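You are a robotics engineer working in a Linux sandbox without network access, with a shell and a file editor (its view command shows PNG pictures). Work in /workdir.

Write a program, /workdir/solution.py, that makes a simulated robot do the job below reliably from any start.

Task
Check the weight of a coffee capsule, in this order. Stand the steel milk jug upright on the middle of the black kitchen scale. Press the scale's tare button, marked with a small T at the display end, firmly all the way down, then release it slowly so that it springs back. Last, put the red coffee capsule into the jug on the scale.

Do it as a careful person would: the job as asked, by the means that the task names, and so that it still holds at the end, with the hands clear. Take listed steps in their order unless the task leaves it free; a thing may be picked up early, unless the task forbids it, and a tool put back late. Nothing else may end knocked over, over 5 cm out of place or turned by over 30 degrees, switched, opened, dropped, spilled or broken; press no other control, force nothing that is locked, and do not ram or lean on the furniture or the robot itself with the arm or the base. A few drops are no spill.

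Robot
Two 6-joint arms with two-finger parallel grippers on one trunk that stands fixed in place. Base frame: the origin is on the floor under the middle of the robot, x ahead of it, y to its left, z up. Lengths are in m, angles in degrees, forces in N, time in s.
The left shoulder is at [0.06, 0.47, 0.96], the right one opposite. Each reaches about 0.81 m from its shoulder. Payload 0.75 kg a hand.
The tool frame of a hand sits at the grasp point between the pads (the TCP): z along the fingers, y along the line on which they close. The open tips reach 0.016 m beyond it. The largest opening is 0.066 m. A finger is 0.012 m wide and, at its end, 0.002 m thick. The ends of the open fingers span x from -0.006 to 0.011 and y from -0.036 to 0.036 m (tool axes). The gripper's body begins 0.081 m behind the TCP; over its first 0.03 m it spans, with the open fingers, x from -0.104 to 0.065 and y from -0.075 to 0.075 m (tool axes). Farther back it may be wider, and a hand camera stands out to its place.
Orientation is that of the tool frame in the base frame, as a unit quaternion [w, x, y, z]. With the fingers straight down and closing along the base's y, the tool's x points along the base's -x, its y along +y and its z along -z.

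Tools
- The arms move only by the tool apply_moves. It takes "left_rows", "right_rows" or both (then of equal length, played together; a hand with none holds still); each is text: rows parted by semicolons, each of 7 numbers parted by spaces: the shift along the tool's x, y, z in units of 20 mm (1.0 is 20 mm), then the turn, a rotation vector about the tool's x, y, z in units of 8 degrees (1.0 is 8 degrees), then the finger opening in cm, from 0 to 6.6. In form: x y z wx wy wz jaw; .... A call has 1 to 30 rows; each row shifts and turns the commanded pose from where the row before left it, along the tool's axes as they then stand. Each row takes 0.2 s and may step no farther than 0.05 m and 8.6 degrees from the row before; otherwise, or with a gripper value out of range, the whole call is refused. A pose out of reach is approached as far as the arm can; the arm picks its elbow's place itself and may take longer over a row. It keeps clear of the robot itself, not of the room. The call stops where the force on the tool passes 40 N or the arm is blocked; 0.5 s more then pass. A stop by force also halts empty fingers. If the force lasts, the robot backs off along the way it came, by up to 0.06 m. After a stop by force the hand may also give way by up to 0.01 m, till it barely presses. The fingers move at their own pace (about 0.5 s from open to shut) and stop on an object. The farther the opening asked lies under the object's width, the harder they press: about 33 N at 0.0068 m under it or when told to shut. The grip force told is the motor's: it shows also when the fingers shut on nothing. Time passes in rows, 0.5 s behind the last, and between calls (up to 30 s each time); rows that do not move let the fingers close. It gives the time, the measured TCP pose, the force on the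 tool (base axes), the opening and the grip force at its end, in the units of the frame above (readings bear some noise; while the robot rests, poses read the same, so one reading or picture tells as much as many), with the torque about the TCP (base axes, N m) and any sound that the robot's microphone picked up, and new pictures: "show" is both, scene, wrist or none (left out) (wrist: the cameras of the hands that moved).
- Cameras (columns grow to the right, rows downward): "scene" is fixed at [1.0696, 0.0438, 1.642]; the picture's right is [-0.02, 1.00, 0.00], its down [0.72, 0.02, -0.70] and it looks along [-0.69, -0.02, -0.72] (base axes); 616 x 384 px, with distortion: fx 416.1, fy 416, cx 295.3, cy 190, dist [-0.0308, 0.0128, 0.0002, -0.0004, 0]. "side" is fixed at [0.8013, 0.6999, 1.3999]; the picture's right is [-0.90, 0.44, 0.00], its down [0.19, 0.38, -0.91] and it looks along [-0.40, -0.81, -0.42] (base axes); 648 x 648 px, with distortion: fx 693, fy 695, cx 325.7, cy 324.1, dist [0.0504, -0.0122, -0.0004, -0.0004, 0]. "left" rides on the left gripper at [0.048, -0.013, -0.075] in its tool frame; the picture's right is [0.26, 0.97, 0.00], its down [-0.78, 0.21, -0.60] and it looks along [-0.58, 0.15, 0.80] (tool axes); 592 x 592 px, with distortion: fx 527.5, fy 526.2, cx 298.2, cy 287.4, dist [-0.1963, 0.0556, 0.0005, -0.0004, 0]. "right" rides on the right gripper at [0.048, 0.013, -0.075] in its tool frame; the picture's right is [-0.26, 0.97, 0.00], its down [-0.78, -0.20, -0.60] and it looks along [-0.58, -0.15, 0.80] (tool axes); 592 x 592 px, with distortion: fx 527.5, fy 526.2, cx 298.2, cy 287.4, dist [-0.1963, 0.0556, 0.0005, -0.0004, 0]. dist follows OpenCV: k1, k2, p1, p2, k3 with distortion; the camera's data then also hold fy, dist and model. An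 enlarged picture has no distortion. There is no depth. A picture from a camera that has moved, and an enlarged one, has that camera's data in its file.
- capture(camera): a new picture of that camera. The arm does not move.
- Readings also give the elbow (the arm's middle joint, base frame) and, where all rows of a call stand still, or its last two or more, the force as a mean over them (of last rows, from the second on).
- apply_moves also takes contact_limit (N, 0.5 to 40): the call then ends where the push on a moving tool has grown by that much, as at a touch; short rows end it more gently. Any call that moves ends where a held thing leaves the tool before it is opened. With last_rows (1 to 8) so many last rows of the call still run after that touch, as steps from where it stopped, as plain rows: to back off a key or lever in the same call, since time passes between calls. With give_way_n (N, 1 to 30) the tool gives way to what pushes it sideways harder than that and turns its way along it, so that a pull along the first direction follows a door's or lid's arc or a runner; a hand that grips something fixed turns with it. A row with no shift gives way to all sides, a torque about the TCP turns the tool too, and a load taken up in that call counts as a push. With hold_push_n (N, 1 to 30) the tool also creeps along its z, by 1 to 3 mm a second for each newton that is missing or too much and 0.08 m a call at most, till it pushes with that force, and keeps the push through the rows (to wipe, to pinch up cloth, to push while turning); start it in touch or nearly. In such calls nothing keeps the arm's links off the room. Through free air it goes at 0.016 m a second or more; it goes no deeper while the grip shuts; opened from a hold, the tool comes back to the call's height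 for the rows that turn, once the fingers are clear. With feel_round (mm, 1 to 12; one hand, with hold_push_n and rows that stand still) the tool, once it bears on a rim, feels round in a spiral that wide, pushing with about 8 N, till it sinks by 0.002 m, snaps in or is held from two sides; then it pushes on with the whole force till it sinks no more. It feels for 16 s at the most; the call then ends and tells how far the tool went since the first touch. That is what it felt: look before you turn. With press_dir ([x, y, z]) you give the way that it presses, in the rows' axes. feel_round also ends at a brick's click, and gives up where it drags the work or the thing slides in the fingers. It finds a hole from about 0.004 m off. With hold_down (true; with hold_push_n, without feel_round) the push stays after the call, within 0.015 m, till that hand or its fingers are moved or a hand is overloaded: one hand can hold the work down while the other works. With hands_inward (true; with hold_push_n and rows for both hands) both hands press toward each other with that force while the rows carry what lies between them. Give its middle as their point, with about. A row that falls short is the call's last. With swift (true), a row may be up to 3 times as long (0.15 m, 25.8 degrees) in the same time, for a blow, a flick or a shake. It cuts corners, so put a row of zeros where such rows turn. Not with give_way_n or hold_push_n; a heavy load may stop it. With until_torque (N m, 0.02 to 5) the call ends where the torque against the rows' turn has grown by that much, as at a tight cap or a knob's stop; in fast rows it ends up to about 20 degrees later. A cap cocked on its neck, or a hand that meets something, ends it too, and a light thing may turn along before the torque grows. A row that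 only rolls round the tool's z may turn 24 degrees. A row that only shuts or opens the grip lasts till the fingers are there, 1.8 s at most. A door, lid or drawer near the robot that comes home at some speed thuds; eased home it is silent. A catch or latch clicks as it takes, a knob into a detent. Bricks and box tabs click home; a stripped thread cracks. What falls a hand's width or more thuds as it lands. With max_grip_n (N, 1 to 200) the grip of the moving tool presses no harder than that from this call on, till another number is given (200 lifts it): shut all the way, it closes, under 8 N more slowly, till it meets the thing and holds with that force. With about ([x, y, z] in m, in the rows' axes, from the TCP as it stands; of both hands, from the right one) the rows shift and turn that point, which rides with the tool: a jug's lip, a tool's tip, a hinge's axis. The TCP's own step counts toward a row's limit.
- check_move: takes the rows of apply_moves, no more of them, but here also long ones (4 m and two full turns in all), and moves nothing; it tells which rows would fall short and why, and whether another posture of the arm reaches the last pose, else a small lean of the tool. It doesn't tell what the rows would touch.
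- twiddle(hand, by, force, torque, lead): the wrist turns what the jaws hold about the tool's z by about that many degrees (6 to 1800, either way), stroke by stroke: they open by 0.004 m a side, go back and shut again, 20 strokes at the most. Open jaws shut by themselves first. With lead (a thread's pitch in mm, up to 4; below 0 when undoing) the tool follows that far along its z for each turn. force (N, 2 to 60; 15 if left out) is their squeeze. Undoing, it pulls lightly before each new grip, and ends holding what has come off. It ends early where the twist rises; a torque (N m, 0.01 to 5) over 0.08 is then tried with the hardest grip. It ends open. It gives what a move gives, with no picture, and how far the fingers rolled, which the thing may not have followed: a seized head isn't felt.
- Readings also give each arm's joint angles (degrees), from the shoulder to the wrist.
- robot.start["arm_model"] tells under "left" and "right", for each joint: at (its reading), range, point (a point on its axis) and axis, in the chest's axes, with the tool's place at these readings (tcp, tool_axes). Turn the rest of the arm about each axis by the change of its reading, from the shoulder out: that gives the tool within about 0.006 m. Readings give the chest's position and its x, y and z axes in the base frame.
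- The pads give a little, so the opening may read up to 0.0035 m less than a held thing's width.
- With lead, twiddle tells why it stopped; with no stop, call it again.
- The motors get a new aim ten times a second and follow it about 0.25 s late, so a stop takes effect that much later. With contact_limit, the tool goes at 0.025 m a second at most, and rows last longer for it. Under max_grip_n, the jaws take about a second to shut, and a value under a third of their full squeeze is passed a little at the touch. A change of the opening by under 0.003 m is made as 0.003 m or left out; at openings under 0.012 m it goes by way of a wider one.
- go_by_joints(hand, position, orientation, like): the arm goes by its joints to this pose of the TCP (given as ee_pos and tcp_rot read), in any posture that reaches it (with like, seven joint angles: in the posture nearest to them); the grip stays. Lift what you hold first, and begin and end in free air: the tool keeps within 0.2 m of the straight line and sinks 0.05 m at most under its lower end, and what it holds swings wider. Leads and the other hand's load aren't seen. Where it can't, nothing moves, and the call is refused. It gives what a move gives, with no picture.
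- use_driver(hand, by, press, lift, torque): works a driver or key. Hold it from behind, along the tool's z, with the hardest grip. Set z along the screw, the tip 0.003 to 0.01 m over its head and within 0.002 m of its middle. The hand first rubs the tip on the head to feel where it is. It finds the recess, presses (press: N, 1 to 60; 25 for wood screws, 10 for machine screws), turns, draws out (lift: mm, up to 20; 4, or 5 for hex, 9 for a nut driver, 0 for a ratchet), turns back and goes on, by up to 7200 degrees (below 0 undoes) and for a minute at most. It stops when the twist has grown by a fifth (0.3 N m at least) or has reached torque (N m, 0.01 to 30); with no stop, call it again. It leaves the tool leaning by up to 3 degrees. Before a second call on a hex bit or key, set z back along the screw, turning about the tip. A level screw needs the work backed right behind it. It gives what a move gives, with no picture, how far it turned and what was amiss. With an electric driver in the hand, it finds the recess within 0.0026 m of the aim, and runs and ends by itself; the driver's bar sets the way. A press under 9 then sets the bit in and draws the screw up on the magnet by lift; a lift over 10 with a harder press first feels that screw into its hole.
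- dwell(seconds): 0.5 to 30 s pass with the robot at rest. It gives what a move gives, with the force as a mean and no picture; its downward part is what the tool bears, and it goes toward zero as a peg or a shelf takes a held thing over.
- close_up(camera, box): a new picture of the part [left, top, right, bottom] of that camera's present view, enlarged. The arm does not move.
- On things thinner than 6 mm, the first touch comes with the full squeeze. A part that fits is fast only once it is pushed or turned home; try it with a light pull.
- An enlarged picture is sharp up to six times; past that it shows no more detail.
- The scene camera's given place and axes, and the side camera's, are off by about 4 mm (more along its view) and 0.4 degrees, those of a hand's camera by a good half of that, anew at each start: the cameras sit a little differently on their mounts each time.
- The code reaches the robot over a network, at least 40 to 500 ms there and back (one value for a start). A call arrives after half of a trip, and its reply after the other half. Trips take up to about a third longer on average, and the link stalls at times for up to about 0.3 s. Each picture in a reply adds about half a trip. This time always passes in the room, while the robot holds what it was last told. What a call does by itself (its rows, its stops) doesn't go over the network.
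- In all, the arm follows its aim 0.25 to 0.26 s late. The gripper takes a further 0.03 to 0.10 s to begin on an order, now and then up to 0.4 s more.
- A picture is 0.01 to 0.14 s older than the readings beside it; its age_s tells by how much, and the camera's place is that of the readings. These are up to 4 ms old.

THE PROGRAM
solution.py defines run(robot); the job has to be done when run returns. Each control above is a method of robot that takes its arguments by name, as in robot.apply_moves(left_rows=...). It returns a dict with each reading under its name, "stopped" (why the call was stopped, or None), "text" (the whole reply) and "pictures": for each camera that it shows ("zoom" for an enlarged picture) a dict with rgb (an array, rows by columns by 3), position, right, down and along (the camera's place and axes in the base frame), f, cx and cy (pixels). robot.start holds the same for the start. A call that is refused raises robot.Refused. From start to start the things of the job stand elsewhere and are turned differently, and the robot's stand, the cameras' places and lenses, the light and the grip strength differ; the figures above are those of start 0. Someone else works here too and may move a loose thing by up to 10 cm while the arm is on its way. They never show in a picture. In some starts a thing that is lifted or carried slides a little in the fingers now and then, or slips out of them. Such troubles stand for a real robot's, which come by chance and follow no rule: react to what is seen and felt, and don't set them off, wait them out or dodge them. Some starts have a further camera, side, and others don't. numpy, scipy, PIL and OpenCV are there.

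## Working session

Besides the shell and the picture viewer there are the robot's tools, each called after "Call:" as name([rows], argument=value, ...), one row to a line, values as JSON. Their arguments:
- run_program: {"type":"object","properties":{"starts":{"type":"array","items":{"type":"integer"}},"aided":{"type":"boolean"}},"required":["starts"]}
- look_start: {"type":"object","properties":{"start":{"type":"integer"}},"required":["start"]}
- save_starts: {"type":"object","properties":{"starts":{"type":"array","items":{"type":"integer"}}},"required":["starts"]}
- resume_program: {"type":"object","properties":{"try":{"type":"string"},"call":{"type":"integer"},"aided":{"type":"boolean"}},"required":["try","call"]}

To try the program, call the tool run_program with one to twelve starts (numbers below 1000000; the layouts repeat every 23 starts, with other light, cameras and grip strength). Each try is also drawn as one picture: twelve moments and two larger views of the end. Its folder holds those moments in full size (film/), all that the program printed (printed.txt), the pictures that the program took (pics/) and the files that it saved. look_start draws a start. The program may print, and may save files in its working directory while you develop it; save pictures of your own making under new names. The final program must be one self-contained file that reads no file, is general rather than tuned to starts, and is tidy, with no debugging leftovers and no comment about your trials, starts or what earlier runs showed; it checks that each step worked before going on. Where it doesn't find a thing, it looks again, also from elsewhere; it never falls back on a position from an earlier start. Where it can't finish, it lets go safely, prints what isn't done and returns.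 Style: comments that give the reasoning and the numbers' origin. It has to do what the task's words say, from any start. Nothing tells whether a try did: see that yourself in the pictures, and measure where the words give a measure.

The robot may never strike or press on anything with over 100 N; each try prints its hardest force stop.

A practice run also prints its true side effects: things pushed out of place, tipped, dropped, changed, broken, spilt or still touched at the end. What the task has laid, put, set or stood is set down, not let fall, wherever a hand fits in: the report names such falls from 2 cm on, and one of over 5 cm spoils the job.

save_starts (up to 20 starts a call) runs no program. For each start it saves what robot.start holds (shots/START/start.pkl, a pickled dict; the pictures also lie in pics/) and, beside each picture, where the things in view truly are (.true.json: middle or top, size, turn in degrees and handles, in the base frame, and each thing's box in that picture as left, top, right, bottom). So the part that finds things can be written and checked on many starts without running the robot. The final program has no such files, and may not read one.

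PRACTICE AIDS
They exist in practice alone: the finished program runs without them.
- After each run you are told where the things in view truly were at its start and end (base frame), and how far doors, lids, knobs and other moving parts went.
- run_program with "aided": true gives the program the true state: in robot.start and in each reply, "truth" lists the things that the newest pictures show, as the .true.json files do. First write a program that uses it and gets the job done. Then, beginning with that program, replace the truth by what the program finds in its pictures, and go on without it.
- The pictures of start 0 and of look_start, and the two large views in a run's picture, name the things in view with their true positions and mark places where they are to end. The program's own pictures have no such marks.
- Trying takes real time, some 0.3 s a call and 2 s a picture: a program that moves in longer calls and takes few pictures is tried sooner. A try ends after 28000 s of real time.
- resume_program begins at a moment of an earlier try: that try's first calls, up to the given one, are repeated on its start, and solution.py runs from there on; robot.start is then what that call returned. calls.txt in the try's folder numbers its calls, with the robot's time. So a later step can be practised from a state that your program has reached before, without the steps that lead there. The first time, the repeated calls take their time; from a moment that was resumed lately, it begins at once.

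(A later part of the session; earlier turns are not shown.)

```bash
cd /workdir && ls src dev | head -100 && cat dev/build.sh && cat src/10_geometry.py src/20_arm.py
```

```text
dev:
a_direct.py
a_pinch.py
a_rim.py
a_watch.py
base.py
beside.py
bias.py
build.sh
c1.py
c2.py
c3.py
conf.py
dbg.py
disp.py
drop.py
ed1.py
ed2.py
ed3.py
err.pkl
err.py
err2.py
err3.py
err4.py
fing0.py
fing1.py
fric.py
fric2.py
geo.py
jugset.pkl
kin.py
lay.py
lib0.py
lying.py
m0.png
m1.png
mkreplay.py
mkset.py
mont.py
o1.txt
o2.txt
offs.py
p1.py
p2.py
press.py
r_fing.py
r_fing2.py
r_fing3.py
r_jug.py
r_lean.py
r_lying.py
r_scale.py
rect.py
reg.py
rim0.py
rs.py
s2.sh
shots
slips.py
sol.py
solution_013.py
solution_029.py
src_023
src_028
src_lying
src_old1
src_old2
stiff.py
sum.sh
summ.py
summ2.py
t1.py
t2.py
tr.py
tv.py
v_jug.py
vis0.py
x1.py
x2.py
x3.py

src:
10_geometry.py
20_arm.py
30_vision.py
40_belief.py
50_station.py
55_looker.py
60_planner.py
70_job.py
#!/bin/bash
# usage: build.sh [appendix files...]
cd /workdir; cat src/[0-9]*.py > dev/sol.py; cat dev/sol.py "$@" > solution.py
"""Checks a coffee capsule's weight: stands the milk jug on the middle of the scale, tares the
scale, and puts the capsule into the jug.

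The fixed cameras find the things. A hand's own camera then looks again from close by, since the
hands lie degrees off their readings; one filter (Belief) holds the things' places together with
those errors. The next step is always chosen from what was last seen and felt (Job.step), so a
thing that has been moved or has slipped out is sought again and its step is done anew.

The shoulders stand far apart and neither arm reaches the whole worktop. The arm nearer the
scale does the work there; the other first brings over what that one cannot reach.
"""

import copy

import cv2
import numpy as np
from scipy.spatial.transform import Rotation

DEG = np.pi / 180
X, Y, Z = 0, 1, 2


class Trouble(Exception):
    """A step that cannot be done; its text tells why."""


# ---------------------------------------------------------------- poses
# Poses are 4x4 matrices, in metres and radians. Most helpers also take stacks of them.

def shift(x=0.0, y=0.0, z=0.0):
    pose = np.tile(np.eye(4), np.broadcast(x, y, z).shape + (1, 1))
    pose[..., X, 3], pose[..., Y, 3], pose[..., Z, 3] = x, y, z
    return pose


def turn(axis, angle):
    pose = np.tile(np.eye(4), np.shape(angle) + (1, 1))
    i, j = (axis + 1) % 3, (axis + 2) % 3
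    pose[..., i, i] = pose[..., j, j] = np.cos(angle)
    pose[..., j, i], pose[..., i, j] = np.sin(angle), -np.sin(angle)
    return pose


def pose_of(position, rotation):
    pose = shift(*position)
    pose[:3, :3] = rotation.as_matrix()
    return pose


def from_step(step):
    """The pose for a shift and a rotation vector."""
    return pose_of(step[:3], Rotation.from_rotvec(step[3:]))


def step_between(a, b):
    """The shift and rotation vector, in a's axes, that lead from pose a to pose b."""
    pose = np.linalg.inv(a) @ b
    return np.r_[pose[:3, 3], Rotation.from_matrix(pose[:3, :3]).as_rotvec()]


def place(pose, points):
    """Points given in the frame of a pose, in the frame that the pose is given in."""
    return points @ np.swapaxes(pose[..., :3, :3], -1, -2) + pose[..., None, :3, 3]


def norm(vectors):
    return np.linalg.norm(vectors, axis=-1)


def wrap(angle):
    return (angle + np.pi) % (2 * np.pi) - np.pi


def bearing(vector):
    return np.arctan2(vector[..., Y], vector[..., X])


def combinations(*degrees):
    """Every combination of these lists of angles, as one flat array in radians for each."""
    return [angles.ravel() * DEG for angles in np.meshgrid(*degrees)]


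# ---------------------------------------------------------------- the arms' build
# Lengths and ranges follow robot.start["arm_model"]. Joints here are: waist, rise of the
# upper arm, bend of the elbow, forearm roll, wrist pitch and wrist roll.

SHOULDER = {"left": np.array([0.06, 0.47, 0.96]), "right": np.array([0.06, -0.47, 0.96])}
RISE, BEND = 1, 2
UPPER_ARM, FOREARM, HAND_LENGTH = 0.3058, 0.300, 0.200
# The ranges are cut by about 4 degrees to leave room for corrections. Elbow and wrist pitch
# stay farther from straight, where the arm would lose a direction of motion.
LOWEST = np.array([-150, 12, 15, -150, 10, -171]) * DEG
HIGHEST = np.array([150, 150, 150, 150, 122, 171]) * DEG
FLANGE_TO_TOOL = shift(HAND_LENGTH) @ turn(Y, 90 * DEG)


def forward(side, joints):
    """The tool's pose at these joint angles."""
    waist, rise, bend, roll, pitch, spin = np.moveaxis(joints, -1, 0)
    return (shift(*SHOULDER[side]) @ turn(Z, waist) @ turn(Y, -rise) @ shift(UPPER_ARM)
            @ turn(Y, bend) @ shift(FOREARM) @ turn(X, roll) @ turn(Y, pitch) @ turn(X, spin)
            @ FLANGE_TO_TOOL)


def inverse(side, tool):
    """The elbow-up joint angles for a tool pose. Out of reach, the bend comes out below 0."""
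    flange = tool @ np.linalg.inv(FLANGE_TO_TOOL)
    wrist = flange[..., :3, 3] - SHOULDER[side]
    cosine = (norm(wrist) ** 2 - UPPER_ARM ** 2 - FOREARM ** 2) / (2 * UPPER_ARM * FOREARM)
    bend = np.arccos(np.clip(cosine, -1, 1)) - np.maximum(cosine - 1, 0)
    rise = np.arcsin(wrist[..., Z] / norm(wrist)) + np.arctan2(
        FOREARM * np.sin(bend), UPPER_ARM + FOREARM * np.cos(bend))
    waist = bearing(wrist)
    rest = turn(Y, rise - bend) @ turn(Z, -waist) @ flange
    return np.stack([waist, rise, bend, np.arctan2(rest[..., Y, X], -rest[..., Z, X]),
                     np.arccos(np.clip(rest[..., X, X], -1, 1)),
                     np.arctan2(rest[..., X, Y], rest[..., X, Z])], axis=-1)


def leeway(joints):
    """How far the tightest joint is from the end of its range; below 0 if beyond it."""
    return np.minimum(joints - LOWEST, HIGHEST - joints).min(axis=-1)


# A fingertip as its own camera shows it, in tool axes: it ends at z = 15.2 mm and spans
# x = -1.2 to 8.1 mm. Toward the palm the finger widens by these slopes, to -x and +x,
# and its inner and outer faces draw away from the other finger.
TIP_Z, TIP_BACK, TIP_FRONT, TIP_THICKNESS = 0.0152, -0.0012, 0.0081, 0.0025
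SLOPE_BACK, SLOPE_FRONT, SLOPE_INNER, SLOPE_OUTER = 0.357, 0.21, 0.096, 0.418
TIPS = shift((TIP_BACK + TIP_FRONT) / 2, 0, TIP_Z)
WIDE_OPEN = 0.066


def finger_corners(opening, side, back):
    """The four corners of a finger's cross-section, `back` metres behind its tip."""
    back = np.asarray(back, float)
    xs = TIP_BACK - SLOPE_BACK * back, TIP_FRONT + SLOPE_FRONT * back
    ys = 0.0003 + SLOPE_INNER * back, TIP_THICKNESS + SLOPE_OUTER * back
    return np.array([np.stack([x, side * (opening / 2 + y), TIP_Z - back], axis=-1)
                     for x in xs for y in ys])


def hand_at(point, heading, lean, roll=0.0):
    """The tool pose with the middle of the fingertips at a point. The fingers point down,
    and forward along `heading` by `lean`; without roll the hand's camera is underneath."""
    point = np.asarray(point, float)
    return (shift(point[..., X], point[..., Y], point[..., Z]) @ turn(Z, heading)
            @ turn(Y, np.pi - np.asarray(lean)) @ turn(Z, roll) @ np.linalg.inv(TIPS))


# ---------------------------------------------------------------- moving an arm

# A moving joint trails its aim by its friction, and shoulder and elbow also sag. These are
# the measured means; each arm learns what differs from them as it moves.
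FRICTION = np.array([0.22, 1.1, 0.62, 0.35, 0.35, 0.35]) * DEG


def sag(joints):
    upper, fore = np.cos(joints[RISE]), np.cos(joints[RISE] - joints[BEND])
    return np.array([0, 0.25 - 1.11 * upper - 1.17 * fore, 0.5, 0, 0, 0]) * DEG


# In N m a radian, from the friction above and what it reads as. Elbow and wrist count double,
# since their friction bears a part of any load.
STIFFNESS = np.array([200, 200, 400, 100, 100, 100])


def pushing_down(side, joints, force):
    """The aims at which fingertips that are held up at these joint angles push down with
    `force`. Each joint leads by the torque on it, so that the tips do not skid."""
    raised = (forward(side, joints + 1e-6 * np.eye(6)) - forward(side, joints)) @ TIPS
    return joints - force * raised[:, Z, 3] / 1e-6 / STIFFNESS


class Arm:
    """Drives one arm through joint angles, so that its readings come to rest at them."""

    def __init__(self, robot, side):
        self.robot, self.side = robot, side
        self.heard = ""                     # the sounds of its moves, since last cleared
        self.read(robot.start)
        self.jaw = WIDE_OPEN
        self.aim = self.tool                # the commanded pose, which rows go on from
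        self.lead_range = np.array([-FRICTION, FRICTION])
        start = View(side, robot.start["pictures"][side])
        self.mount = np.linalg.inv(self.tool) @ start.pose

    def read(self, reply):
        w, x, y, z = reply[f"{self.side}_tcp_rot"]
        self.tool = pose_of(reply[f"{self.side}_ee_pos"], Rotation.from_quat([x, y, z, w]))
        self.joints = inverse(self.side, self.tool)
        self.posture = [float(angle) for angle in reply[f"{self.side}_joint angles"]]
        self.opening = reply[f"{self.side}_opening"]
        self.heard += str(reply.get("heard") or "")

    def go_by_joints(self, tool):
        """Moves in free air and leaves the commanded pose known for certain."""
        x, y, z, w = Rotation.from_matrix(tool[:3, :3]).as_quat().tolist()
        try:
            reply = self.robot.go_by_joints(hand=self.side, position=tool[:3, 3].tolist(),
                                            orientation=[w, x, y, z], like=self.posture)
        except self.robot.Refused:
            return
        self.read(reply)
        self.aim = self.tool if reply["stopped"] else tool

    def play(self, aims, pace, **options):
        """Commands these joint angles in turn, at `pace` metres a row at most.
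        Gives the reason if the arm was stopped."""
        rows, poses = [], [self.aim]
        last = inverse(self.side, self.aim)
        for aim in aims:
            # Steps stay a little under the 8.6 degrees that a row may turn.
            ends = forward(self.side, np.linspace(last, aim, 9))
            steps = np.array([step_between(a, b) for a, b in zip(ends, ends[1:])])
            count = len(steps) * max(norm(steps[:, :3]).max() / pace,
                                     norm(steps[:, 3:]).max() / (7 * DEG))
            poses.extend(forward(self.side, np.linspace(last, aim, int(count) + 2)[1:]))
            last = aim
        for a, b in zip(poses, poses[1:]):
            row = step_between(a, b) / np.repeat([0.02, 8 * DEG], 3)
            rows.append(" ".join(f"{value:.5f}" for value in [*row, self.jaw * 100]))
        for first in range(0, len(rows), 30):
            batch = rows[first:first + 30]
            reply = self.robot.apply_moves(**{f"{self.side}_rows": ";".join(batch)}, **options)
            self.read(reply)
            self.aim = poses[first + len(batch)]
            if reply["stopped"]:
                # A stop leaves the commanded pose unsure by a centimetre. A small move by the
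                # joints, 2 degrees up, sets it anew and clears whatever was touched.
                self.aim = self.tool
                self.go_by_joints(forward(self.side, self.joints + 2 * DEG * np.eye(6)[RISE]))
                return reply["stopped"]
        return None

    def follow(self, path, pace=0.03, learn=True):
        """Moves through a list of joint angles. Gives the reason if the arm was stopped."""
        at, aims = self.joints, []
        lead = inverse(self.side, self.aim) - at + sag(at)
        for joints in path:
            # A joint that turns back must have its aim swung through the friction first.
            # The factor 20 has that done within the first 0.1 degrees.
            swung = np.clip(lead + 20 * (joints - at), *self.lead_range)
            if np.any(abs(swung - lead) > FRICTION) and abs(joints - at).max() > 3 * DEG:
                aims.append(at - sag(at) + swung)
            at, lead = joints, swung
            aims.append(at - sag(at) + lead)
        stopped = self.play(aims, pace)
        if learn and not stopped:
            # Half of the miss is taken as lasting, since it also holds noise; part of that
            # is taken to hold for the other direction as well, as a load's sag does.
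            miss = np.clip(at - self.joints, -DEG, DEG)
            sliding = np.isclose(lead, self.lead_range)
            self.lead_range += miss * (0.5 * sliding + 0.2 * sliding[::-1])
            self.lead_range[1] = np.maximum(self.lead_range[1], self.lead_range[0] + FRICTION / 2)
        return stopped

    def set_jaw(self, opening, force=200):
        self.jaw = opening
        self.play([inverse(self.side, self.aim)], 0.03, max_grip_n=force)
```

```bash
cd /workdir && cat src/30_vision.py src/40_belief.py
```

```text
# ---------------------------------------------------------------- the things' shapes
# Measured in enlarged pictures. A thing's frame sits under its middle, on what it stands on.

SCALE_HALF, SCALE_CORNER, SCALE_TOP, SCALE_GLASS = (0.11, 0.085), 0.02, 0.018, 0.004
# The scale's x runs away from the display end. The pan is the part beyond the display.
DISPLAY, DISPLAY_HALF = (-0.0868, 0.0), (0.012, 0.030)
BUTTON, PAN = np.array([-0.0865, -0.055, 0.021]), np.array([0.018, 0.0, SCALE_TOP])
# The jug's x runs toward its handle, a bent tube whose middle line is given as (x, z).
JUG_HEIGHT, JUG_RIM, JUG_FOOT = 0.091, 0.037, 0.039
HANDLE = np.array([(38, 80), (44, 83.5), (52, 85), (60, 82), (66, 75), (70, 60), (69, 45),
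                   (63, 30)]) / 1000
HANDLE_RADIUS = 0.0042
# The capsule's flange and cup as (radius, height).
CAPSULE_FLANGE = np.array([(18.5, 0), (18.5, 1)]) / 1000
CAPSULE_CUP = np.array([(15, 1), (14.4, 6), (13.7, 11), (12.9, 16), (12, 21), (7, 26)]) / 1000


def rings(profile, count=36):
    """Points on a round body, given as (radius, height) pairs."""
    angle = np.linspace(0, 2 * np.pi, count, endpoint=False)
    return np.concatenate([np.c_[r * np.cos(angle), r * np.sin(angle), np.full(count, z)]
                           for r, z in profile])


def rounded_box(half, corner, spacing):
    """A rectangle's outline with round corners: points (x, y), counterclockwise."""
    angle = np.linspace(0, 2 * np.pi, 401)
    ray = np.c_[np.cos(angle), np.sin(angle)]
    line = np.sign(ray) * (np.array(half) - corner) + corner * ray
    run = np.r_[0, np.cumsum(norm(np.diff(line, axis=0)))]
    spots = np.arange(0, run[-1], spacing)
    return np.c_[np.interp(spots, run, line[:, X]), np.interp(spots, run, line[:, Y])]


# An outline is a list of edges, each (cue, points, tangents, outward directions). The cue
# names what changes in a picture on crossing the edge outward; see View.edge_strength.

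def loop_edge(cue, line, height):
    points = np.c_[line, np.full(len(line), height)]
    tangents = np.roll(points, -1, axis=0) - np.roll(points, 1, axis=0)
    return cue, points, tangents, np.cross(tangents, [0, 0, 1])


def scale_outline(eye):
    body = loop_edge("to wood", rounded_box(SCALE_HALF, SCALE_CORNER, 0.006), SCALE_TOP)
    # On the near side the glass shows its edge, so the outline runs along its underside.
    body[1][((eye - body[1]) * body[3]).sum(axis=1) > 0, Z] -= SCALE_GLASS
    return [body, loop_edge("to dark", rounded_box(DISPLAY_HALF, 1e-4, 0.004) + DISPLAY, SCALE_TOP)]


def jug_outline(eye):
    """The steel outside mirrors the table and hardly shows. The mouth and the top of the
    handle mirror the room and show no colour."""
    angle = np.linspace(-np.pi, np.pi, 90, endpoint=False)
    radius = JUG_RIM + 0.0093 * np.exp(-(wrap(angle - np.pi) / (17.5 * DEG)) ** 2)   # the spout
    edges = [loop_edge("rim", radius[:, None] * np.c_[np.cos(angle), np.sin(angle)], JUG_HEIGHT)]
    x = np.linspace(0.044, 0.063, 7)
    middle = np.c_[x, 0 * x, np.interp(x, *HANDLE[:5].T)]
    tangents = np.gradient(middle, axis=0)
    across = np.cross(tangents, eye - middle)
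    across /= norm(across)[:, None]
    return edges + [("handle", middle + out * HANDLE_RADIUS, tangents, out)
                    for out in (across, -across)]


def capsule_outline(eye, attitude=np.eye(4)):
    """The parts of the flange's and the cup's outlines that the other does not cover."""
    sight = -eye / norm(eye)
    right = np.cross(sight, [0.01, 0, 1])
    axes = np.array([right, np.cross(sight, right)]) / norm(right)
    hulls = []
    for profile in CAPSULE_FLANGE, CAPSULE_CUP:
        points = place(attitude, rings(profile))
        seen = np.float32(1000 * (points - eye) @ axes.T / ((points - eye) @ sight)[:, None])
        order = cv2.convexHull(seen, returnPoints=False).ravel()
        hulls.append((points[order], seen[order]))
    edges = []
    for (points, seen), (_, other) in zip(hulls, hulls[::-1]):
        free = [cv2.pointPolygonTest(other, tuple(spot), False) < 0 for spot in seen]
        tangents = np.roll(points, -1, axis=0) - np.roll(points, 1, axis=0)
        edges.append(("from red", points[free], tangents[free], (points - points.mean(0))[free]))
    return edges


def lying_capsule_outline(eye):
    """On the edges of flange and cup, the axis dips by 17.6 degrees toward x and the cup's
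    middle is 13.8 mm up."""
    return capsule_outline(eye, shift(z=0.0138) @ turn(Y, 107.6 * DEG) @ shift(z=-0.013))


def upturned_capsule_outline(eye):
    return capsule_outline(eye, shift(z=CAPSULE_CUP[-1, 1]) @ turn(Y, np.pi))


def fingers_outline(opening):
    """Each finger's two edges and its tip, as the hand's camera sees them."""
    edges = []
    for side in 1, -1:
        corners = finger_corners(opening, side, np.linspace(0.003, 0.035, 12))
        tip = finger_corners(opening, side, 0.0)
        for line, out in ((corners[3], (1, 0, 0)), (corners[0], (0, -side, 0)),
                          (np.linspace(tip[0], tip[2], 6)[1:-1], (0, -side, 0.3))):
            edges.append(("finger", line, np.gradient(line, axis=0), np.tile(out, (len(line), 1))))
    return edges


OUTLINE = {"scale": scale_outline, "jug": jug_outline, "capsule": capsule_outline}
OUTLINE_HEIGHT = {"scale": SCALE_TOP, "jug": JUG_HEIGHT, "capsule": 0.012}


# ---------------------------------------------------------------- pictures

def sample(image, spots):
    return cv2.remap(image, np.float32(spots), None, cv2.INTER_LINEAR)


class View:
    """A picture, freed of distortion, in three measures that the light hardly changes."""

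    PAD = 40                                # pixels, for the corners that straightening moves out

    def __init__(self, camera, picture):
        self.camera = camera
        axes = np.c_[picture["right"], picture["down"], picture["along"]]
        self.pose = pose_of(picture["position"], Rotation.from_matrix(axes))
        rgb = np.float32(picture["rgb"])
        f, cx, cy = picture["f"], picture["cx"], picture["cy"]
        pad = self.PAD
        self.focal, self.centre = f, np.array([cx + pad, cy + pad])
        maps = cv2.initUndistortRectifyMap(
            np.array([[f, 0, cx], [0, picture.get("fy", f), cy], [0, 0, 1]]),
            np.array(picture.get("dist", [0] * 5), float), None,
            np.array([[f, 0, cx + pad], [0, f, cy + pad], [0, 0, 1]]),
            (rgb.shape[1] + 2 * pad, rgb.shape[0] + 2 * pad), cv2.CV_32FC2)[0]
        self.visible = cv2.erode(sample(np.ones(rgb.shape[:2], np.float32), maps), np.ones((7, 7)))
        self.rgb = cv2.GaussianBlur(sample(rgb, maps), (0, 0), 0.8)
        red, green, blue = np.moveaxis(self.rgb, -1, 0)
        # Measures for edges are linear in the colours, so that blur does not move an edge, and
        # are scaled by the brightest spot near by. The 60 keeps dark grain from counting.
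        near = cv2.GaussianBlur(cv2.dilate(red + green, np.ones((11, 11))), (0, 0), 2) + 60
        self.yellow = 1.3 * (red - blue) / near
        self.unred = 1.5 * (green - 0.3 * red) / near
        self.light = 0.6 * (red + green + blue) / near
        # Thin bright lines, as a steel edge draws on any ground. Wood has little blue.
        line = cv2.morphologyEx(blue, cv2.MORPH_TOPHAT, np.ones((7, 7)))
        self.glint = line / (cv2.blur(blue, (15, 15)) + 60)
        # Wood comes to about 0.45 in `wood` and grey things to 0.1; the capsule comes to 0.5
        # in `red` and wood to 0.1.
        self.wood = (red - blue) / (red + blue + 60)
        self.red = (red - green) / (red + green + 60)
        wooden = green[self.wood > 0.3]
        level = np.median(wooden) if wooden.size else 255
        self.white, self.shade = np.float32(blue > 0.9 * level), green / level

    def project(self, points):
        """Pixels of points in the camera's frame; those behind it land far outside."""
        return self.focal * points[..., :2] / np.maximum(points[..., 2:], 1e-4) + self.centre

    def cover(self, points, margin):
        """A mask of what a convex body, given in the camera's frame, covers."""
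        mask = np.zeros_like(self.visible)
        if points[:, Z].max() > 0.01:
            hull = cv2.convexHull(np.int32(self.project(points[points[:, Z] > 0.01])))
            cv2.fillConvexPoly(mask, hull, 1)
            cv2.polylines(mask, [hull], True, 1, 2 * margin)
        return mask

    def hide(self, points, margin):
        self.visible = self.visible * (1 - self.cover(points, margin))

    def edge_strength(self, cue, lines):
        """The step over two pixels along lines of pixels that cross an edge outward."""
        def step(image):
            values = sample(image, lines)
            return values[:, 2:] - values[:, :-2]
        # Steel shows by its lack of colour, or less surely by its brightness. A finger's faces
        # differ too little in `shade` to be taken for its outline.
        return {"to wood": lambda: step(self.yellow),
                "to dark": lambda: -step(self.light),
                "from red": lambda: step(self.unred),
                "finger": lambda: 0.3 * step(self.shade),
                "handle": lambda: np.maximum(step(self.yellow), -0.4 * step(self.light)),
                "rim": lambda: np.maximum(step(self.yellow), 0.4 * np.maximum(
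                    abs(step(self.light)), sample(self.glint, lines)[:, 1:-1]))}[cue]()

    def find_edges(self, pose, edges, reach):
        """Looks for an outline up to `reach` pixels from where `pose` puts it. Gives, for the
        points found: the point, the edge's normal and its pixel; and the number in view."""
        found, in_view = [], 0
        offsets = np.arange(-reach - 1, reach + 2)
        for cue, points, tangents, outward in edges:
            if len(points) == 0:
                continue
            spots = self.project(place(pose, points))
            along, out = (self.project(place(pose, points + 1e-3 * d)) - spots
                          for d in (tangents, outward))
            normals = along[:, ::-1] * (1, -1) / (norm(along)[:, None] + 1e-12)
            normals *= np.sign((normals * out).sum(axis=1))[:, None]
            lines = spots[:, None] + offsets[:, None] * normals[:, None]
            seen = sample(self.visible, lines).min(axis=1) > 0.5
            strength = self.edge_strength(cue, lines)
            # Of two edges alike, the nearer is taken; a parabola places it between pixels.
            weighted = strength * (1 - 0.4 * abs(offsets[1:-1]) / reach)
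            best = np.clip(weighted.argmax(axis=1), 1, 2 * reach - 1)
            a, b, c = (strength[np.arange(len(best)), best + k] for k in (-1, 0, 1))
            offset = best - reach + np.clip((a - c) / np.minimum(2 * (a + c) - 4 * b, -1e-6), -1, 1)
            good = seen & (b > 0.04)        # wood grain and picture noise stay under this
            found.append((points[good], normals[good], (spots + offset[:, None] * normals)[good]))
            in_view += seen.sum()
        return *(np.concatenate(part) for part in zip(*found)), in_view

    def fit(self, outline, guess, spread, start, reach):
        """Fits a thing's pose in the camera's frame to its outline. The fit begins at `start`
        and is drawn toward `guess` as far as the covariance `spread` says. Gives the step from
        the guess, the picture's information about it, the share of the outline in view that
        fits, and the share that is in view."""
        step, prior = step_between(guess, start), np.linalg.inv(spread)
        millimetre = self.focal * 0.001 / norm(start[:3, 3])       # in pixels
        tolerance = max(1.0, 0.5 * millimetre)
        for width in np.geomspace(max(reach * 1000 * millimetre, 3), 2 * tolerance + 1, 4):
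            pose = guess @ from_step(step)
            edges = outline(np.linalg.inv(pose)[:3, 3])
            points, normals, pixels, in_view = self.find_edges(pose, edges, round(width))
            if len(points) < 8:
                return step, np.zeros((6, 6)), 0.0, 0.0

            def misses(step):
                seen = self.project(place(guess @ from_step(step), points))
                return ((seen - pixels) * normals).sum(axis=1)

            for scale in np.geomspace(max(width / 2, tolerance), max(width / 5, tolerance), 4):
                miss = misses(step)
                slopes = np.array([misses(step + 1e-6 * d) - miss for d in np.eye(6)]).T / 1e-6
                # Outliers fade out. Neighbours err alike, so four count as one.
                weights = 1 / (1 + (miss / scale) ** 2) ** 2 / (4 * scale ** 2)
                information = slopes.T @ (weights[:, None] * slopes)
                step = step - np.linalg.solve(information + prior,
                                              slopes.T @ (weights * miss) + prior @ step)
        support = (abs(misses(step)) < tolerance).sum() / in_view
        return step, information, support, in_view / sum(len(edge[1]) for edge in edges)

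    def search(self, name, camera, centre, span):
        """Seeks a thing in a bird's-eye map of the plane of its outline, `span` metres to each
        side of `centre`. Gives the map's points, their scores and the best yaw at each."""
        # The map's cells are as coarse as the thing allows; its rim holds a whole outline.
        cell, rim = {"scale": (0.004, 37), "jug": (0.0025, 28), "capsule": (0.003, 10)}[name]
        size, inner = 2 * round(span / cell) + 1, np.s_[rim:-rim, rim:-rim]
        axis = (np.arange(size + 2 * rim) - size // 2 - rim) * cell
        grid = np.stack(np.broadcast_arrays(axis, axis[:, None], 0.0), axis=-1) + centre
        pixels = self.project(place(np.linalg.inv(camera), grid))
        seen = cv2.erode(sample(self.visible, pixels), np.ones((5, 5)))
        if name == "capsule":
            redness = np.clip(sample(self.red, pixels) / 0.15 - 1.3, 0, 1) * seen
            # Averaged over the capsule's size, knots in the wood stay under 0.15.
            scores = cv2.GaussianBlur(redness, (0, 0), 4)[inner] - 0.15
            return grid[inner], scores, np.zeros((size, size))

        def slope(image):
            # Slopes are capped, so that a long faint edge outweighs a short strong one.
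            both = np.array(np.gradient(cv2.GaussianBlur(sample(image, pixels), (0, 0), 1.1)))
            return both[::-1] * seen / np.maximum(np.hypot(*both), 0.04)

        to_wood, to_dark = slope(self.wood), -slope(self.light)
        glint = sample(cv2.dilate(self.glint, np.ones((3, 3))), pixels)
        glint = np.minimum(cv2.GaussianBlur(glint, (0, 0), 0.7) / 0.25, 1) * seen
        yaws = np.arange(0, 360, 5 if name == "scale" else 10) * DEG
        scores = np.zeros((len(yaws), size, size), np.float32)
        for cue, points, _, outward in OUTLINE[name](np.array([0, 0, 1.0])):
            cells = np.int32(np.round(place(turn(Z, yaws), points[::2]) / cell)) + rim
            outs = place(turn(Z, yaws), (outward / norm(outward)[:, None])[::2]).tolist()
            for score, spots, directions in zip(scores, cells, outs):
< truncated lines 274-286 >
...grid[inner], best, yaws[scores.argmax(axis=0)]

    def read_display(self, scale):
        """What a scale at this pose shows: "zero", "weight", or None if it can't be read."""
        cell = 0.0003
        right, up = np.meshgrid(np.arange(-0.027, 0.027, cell), np.arange(0.0105, -0.0105, -cell))
        pixels = self.project(place(scale, np.stack(np.broadcast_arrays(
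            DISPLAY[X] + up, DISPLAY[Y] - right, SCALE_TOP), axis=-1)))
        if sample(self.visible, pixels).min() < 0.5:
            return None
        # Closing over 4 mm takes the strokes out and leaves the ground with its glare.
        face = sample(self.rgb[..., 1], pixels)
        ground = cv2.morphologyEx(face, cv2.MORPH_CLOSE, np.ones((15, 15)))
        depth = 1 - face / (ground + 1)
        ink = np.uint8(depth > max(0.5 * np.percentile(depth, 98), 0.1))
        boxes = sorted((left, top, width, height) for left, top, width, height, _
                       in cv2.connectedComponentsWithStats(ink)[2][1:] if height * cell > 0.007)
        # The text is a number and "g", set in the middle; if not, glare has wiped out a part.
        if len(boxes) < 2:
            return None
        (left, top, width, height), (last_left, _, last_width, _) = boxes[0], boxes[-1]
        if abs(right[0, (left + last_left + last_width) // 2]) > 0.003:
            return None
        # Of the single digits, only a 0 has no stroke across its middle.
        hollow = not ink[top + height // 3:top + 2 * height // 3, left + width // 2].any()
        return "zero" if len(boxes) == 2 and hollow else "weight"


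# ---------------------------------------------------------------- what is where

class Belief:
    """A Kalman filter over the things' places and over what is wrong with the readings.

    The hands lie degrees off their readings, but mostly by a steady error in each joint. So
    every sighting corrects those errors along with the thing's place, and a hand's own last
    look decides where it stands against the thing that it is about to touch."""

    # Joint errors and a shift of the arm: these give the "2 to 6 degrees" of the robot's data.
    ARM = np.r_[np.array([0.8, 0.8, 0.8, 2.2, 2.2, 2.2]) * DEG, [0.002] * 3]
    # How much of that changes with posture, between two looks.
    DRIFT = np.r_[np.array([0.04, 0.06, 0.06, 0.15, 0.15, 0.15]) * DEG, [0.0004] * 3]
    FIXED_CAMERA = np.r_[0.004, 0.004, 0.008, [0.4 * DEG] * 3]     # from the robot's data
    HAND_CAMERA = 0.65 * FIXED_CAMERA
    # What one sighting errs by, however sharp the picture: the shapes are not exact.
    SIGHTING = np.r_[[0.0006] * 3, 0.8 * DEG, 0.8 * DEG, 0.3 * DEG]
    # A thing's place is x, y, yaw, its foot's height over the table, and two tilts. When first
    # found, it rests flat, or after a fall perhaps askew on the edge of something 2 cm high.
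    FLAT = np.r_[0.03, 0.03, 20 * DEG, 0, 0, 0]
    ASKEW = np.r_[0.03, 0.03, 20 * DEG, 0.008, 10 * DEG, 10 * DEG]

    def __init__(self):
        # The worktop is first taken to lie 6 cm under the shoulders, give or take 2 cm.
        spreads = {"table": [0.02], "scale": self.FLAT, "jug": self.FLAT, "capsule": self.FLAT,
                   "scene camera": self.FIXED_CAMERA, "side camera": self.FIXED_CAMERA}
        for side in SHOULDER:
            spreads.update({side: self.ARM, f"{side} camera": self.HAND_CAMERA})
        ends = np.cumsum([len(spread) for spread in spreads.values()])
        self.part = {name: np.arange(end - len(spreads[name]), end)
                     for name, end in zip(spreads, ends)}
        self.cover = np.diag(np.concatenate(list(spreads.values())) ** 2)
        self.state = np.zeros(ends[-1])
        self.state[self.part["table"]] = SHOULDER["left"][Z] - 0.06
        self.found = {}                     # the things found, each with its outline as it rests

    def __getitem__(self, name):
        return self.state[self.part[name]]

    @property
    def table(self):
        return self["table"][0]

    def thing(self, name):
        x, y, yaw, height, *tilt = self[name]
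        return shift(x, y, self.table + height) @ turn(X, tilt[X]) @ turn(Y, tilt[Y]) @ turn(Z, yaw)

    def on_scale(self, name):
        """Whether a thing rests flat on the scale."""
        return abs(self[name][3] - SCALE_TOP) < 0.005 and norm(self[name][4:]) < 5 * DEG

    def tool(self, side, joints):
        """Where the tool truly is at these readings."""
        return shift(*self[side][6:]) @ forward(side, joints + self[side][:6])

    def joints(self, side, tool):
        """The readings at which the tool is truly at this pose."""
        return inverse(side, shift(*-self[side][6:]) @ tool) - self[side][:6]

    def camera(self, view):
        pose = view.pose
        if view.camera in SHOULDER:
            pose = self.tool(view.camera, inverse(view.camera, view.tool)) @ view.mount
        return pose @ from_step(self[f"{view.camera} camera"])

    def in_view(self, view, name):
        """A thing's pose in a camera's frame."""
        return np.linalg.inv(self.camera(view)) @ self.thing(name)

    def drift(self, side):
        self.cover[self.part[side], self.part[side]] += self.DRIFT ** 2

    def put(self, name, spot, spread, outline):
        """Forgets a thing's place and takes this one for it; tilts that are left out are 0."""
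        part = self.part[name]
        self.state[part], self.found[name] = np.pad(spot, (0, 6 - len(spot))), outline
        self.cover[part, :] = self.cover[:, part] = 0
        self.cover[part, part] = np.square(spread)

    def expect(self, pose_now):
        """A pose that depends on the state, its slopes by the state, and its covariance."""
        state, pose, slopes = self.state, pose_now(), []
        for nudge in 1e-6 * np.eye(len(state)):
            self.state = state + nudge
            slopes.append(step_between(pose, pose_now()) / 1e-6)
        self.state, slopes = state, np.array(slopes).T
        return pose, slopes, slopes @ self.cover @ slopes.T

    def correct(self, slopes, spread, step, information):
        """The Kalman update, in a form that lets a picture tell nothing about some direction."""
        link = self.cover @ slopes.T
        self.state = self.state + link @ np.linalg.solve(spread, step)
        self.cover -= link @ np.linalg.solve(information @ spread + np.eye(6), information) @ link.T
        self.cover = (self.cover + self.cover.T) / 2

    def see_fingers(self, view, opening):
        """Finds how a hand's camera sits against its fingers. Tells whether they showed."""
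        guess, slopes, spread = self.expect(lambda: np.linalg.inv(
            view.mount @ from_step(self[f"{view.camera} camera"])))
        spread += np.diag(self.SIGHTING / 10) ** 2
        # The fingers are so near that they may show 40 pixels off: too far for a single fit.
        starts = shift(*np.reshape(np.meshgrid(*np.outer((4, 4, 6), (-1, 0, 1)) / 1000), (3, -1)))
        step, information, support, _ = max(
            (view.fit(lambda eye: fingers_outline(opening), guess, spread, start @ guess, 0.003)
             for start in starts), key=lambda fit: fit[2])
        if support > 0.75:                  # a wrong match gets one finger right, so about 0.5
            self.correct(slopes, spread, step, information)
        return support > 0.75

    def sighting(self, view, name, start=None, least_share=0.45):
        """Fits a thing's outline near its believed place, or refines a fit from `start`. Gives
        the share of the outline that fits (0 if too little shows or the pose is implausible),
        the pose and the update."""
        guess, slopes, spread = self.expect(lambda: self.in_view(view, name))
        spread += np.diag(self.SIGHTING) ** 2
        start, reach = (guess, 0.008) if start is None else (start, 0.002)
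        step, information, support, share = view.fit(self.found[name], guess, spread, start, reach)
        # 25 is passed by chance once in 3000 times, with six degrees of freedom.
        if share < least_share or step @ np.linalg.solve(spread, step) > 25:
            support = 0.0
        found = guess @ from_step(step)
        if name == "jug":
            # Unlike a saucer or a cup, it is not white inside. Seen flatter than 15 degrees,
            # its rim would match any straight edge.
            inside = view.project(place(found, rings([(0.85 * JUG_RIM, JUG_HEIGHT)])))
            eye = np.linalg.inv(found)[:3, 3] - (0, 0, JUG_HEIGHT)
            support *= sample(view.white, inside[None]).mean() < 0.6
            support *= eye[Z] > np.sin(15 * DEG) * norm(eye)
        return support, found, (slopes, spread, step, information)

    def candidates(self, view, name, centre, span, count):
        """The likeliest places of a thing within `span` of `centre`, on the table or on the
        scale, each as (x, y, yaw, height)."""
        camera, layers = self.camera(view), []
        for height in 0.0, SCALE_TOP:
            plane = np.r_[centre[:2], self.table + height + OUTLINE_HEIGHT[name]]
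            grid, scores, yaws = view.search(name, camera, plane, span)
            # Seen flatter than 25 degrees, any round thing might pass for it.
            eye = camera[:3, 3] - grid
            scores = scores * (eye[..., Z] > np.sin(25 * DEG) * norm(eye))
            on_scale = np.zeros(scores.shape, bool)
            if name != "scale" and "scale" in self.found:
                local = place(np.linalg.inv(self.thing("scale")), grid)
                on_scale = np.all(abs(local[..., :2]) < SCALE_HALF, axis=-1)
            layers.append((scores * (on_scale == (height > 0)), yaws))
            if not on_scale.any():
                break
        scores, yaws = np.swapaxes(layers, 0, 1)
        if name == "scale" and name in self.found:
            # Only the display tells its ends apart, and may be hidden: it keeps its way round.
            yaws = self[name][2] + wrap(2 * (yaws - self[name][2])) / 2
        spots = []
        while len(spots) < count and scores.max() > 0:
            level, row, column = np.unravel_index(scores.argmax(), scores.shape)
            spots.append(np.r_[grid[row, column, :2], yaws[level, row, column], level * SCALE_TOP])
            scores[:, norm(grid - grid[row, column]) < 0.03] = 0
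        return spots

    def leaning_jugs(self, view, spot):
        """The places of a jug that has fallen with its foot on the edge of something and shows
        its mouth where an upright one at `spot` would. On an edge 2 cm high it leans by 15 to
        30 degrees, and its mouth is then 98 mm up, whichever it is."""
        eye = self.camera(view)[:3, 3] - (0, 0, self.table)
        sight = np.r_[spot[:2], spot[3] + JUG_HEIGHT] - eye
        mouth = eye + sight * (0.098 - eye[Z]) / sight[Z]
        for way, lean in zip(*combinations(np.arange(0, 360, 30), (16, 26))):
            x, y = np.cos(way), np.sin(way)
            foot = mouth[:2] - JUG_HEIGHT * np.sin(lean) * np.array([x, y])
            yield np.r_[foot, spot[2], JUG_FOOT * np.sin(lean), -lean * y, lean * x]

    def guesses(self, name, handicap, spot, spread):
        """The other ways that a thing may rest about a spot: slid along, turned otherwise, or
        fallen. Each has a handicap, since a fit with more freedom matches more by chance."""
        if name == "scale":                 # seen at a slant, the search may get only one end right
            for slide in np.outer((-0.02, -0.01, 0.01, 0.02), (np.cos(spot[2]), np.sin(spot[2]))):
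                for yaw in [0] if name in self.found else [0, np.pi]:
                    yield 0.0, spot + (*slide, yaw, 0), self.FLAT, scale_outline
        if name == "jug":
            for yaw in np.arange(15, 360, 15) * DEG:
                yield handicap, spot + yaw * np.eye(len(spot))[2], spread, jug_outline
        if name == "capsule":
            askew = np.r_[spot[:3], SCALE_TOP / 2]
            yield 0.12, askew, self.ASKEW, capsule_outline
            yield 0.05, spot, self.FLAT, upturned_capsule_outline
            for yaw in np.arange(0, 360, 45) * DEG:
                yield 0.05, spot + (0, 0, yaw, 0), self.FLAT, lying_capsule_outline
                yield 0.15, askew + (0, 0, yaw, 0), self.ASKEW, lying_capsule_outline

    def seek(self, view, name, centre, span):
        """The best fit of a thing within `span` of `centre`, wherever it was believed to be:
        its score, the pose, the update, and the arguments of `put` that these go with."""
        def attempt(handicap, *guess):
            trial = copy.deepcopy(self)
            trial.put(name, *guess)
            support, found, update = trial.sighting(view, name)
            return support - handicap, found, update, guess

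        def best_of(fits):
            return max(fits, key=lambda fit: fit[0], default=[0.0] * 4)

        def refined(handicap, fit):
            if not 0.22 < fit[0] < 0.85:    # hopeless, or beyond doubt
                return fit
            guesses = self.guesses(name, handicap, *fit[3][:2])
            return best_of([fit] + [attempt(*guess) for guess in guesses])

        spots = self.candidates(view, name, centre, span, 4)
        best = refined(0.0, best_of(attempt(0.0, spot, self.FLAT, OUTLINE[name]) for spot in spots))
        if name == "jug" and spots and best[0] < 0.65:
            askew = refined(0.12, best_of(attempt(0.12, leaning, self.ASKEW, jug_outline)
                                          for spot in spots
                                          for leaning in self.leaning_jugs(view, spot)))
            # A fit that has come back to within 10 degrees of upright only hides other errors.
            if (self.camera(view) @ askew[1])[Z, Z] < np.cos(10 * DEG):
                return best_of([best, askew])
        return best

    def see(self, view, name, centre, span):
        """Seeks a thing within `span` of the point `centre` and takes in what the picture
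        tells. Gives "there", "moved", or None if it is not found.
        True outlines fit by 0.6 to 0.95, chance ones by under 0.5."""
        known, kept = name in self.found, 0.0
        if known:
            kept, _, same = self.sighting(view, name, least_share=0.25)
        # The scale's long sides alone make up 0.65, so more is asked of it before it is sure.
        sure = kept > (0.85 if name == "scale" else 0.65)
        support, found, update, guess = [0] * 4 if sure else self.seek(view, name, centre, span)
        if known and support > kept:
            # The thing may only seem out of place because the camera is not where it is read.
            again, _, better = self.sighting(view, name, found)
            if again > kept:
                kept, same = again, better
        if kept > max(support - 0.1, 0.55):
            self.correct(*same)
            return "there"
        if support < 0.55:
            return None
        self.put(name, *guess)
        self.correct(*update)
        return "moved"
```

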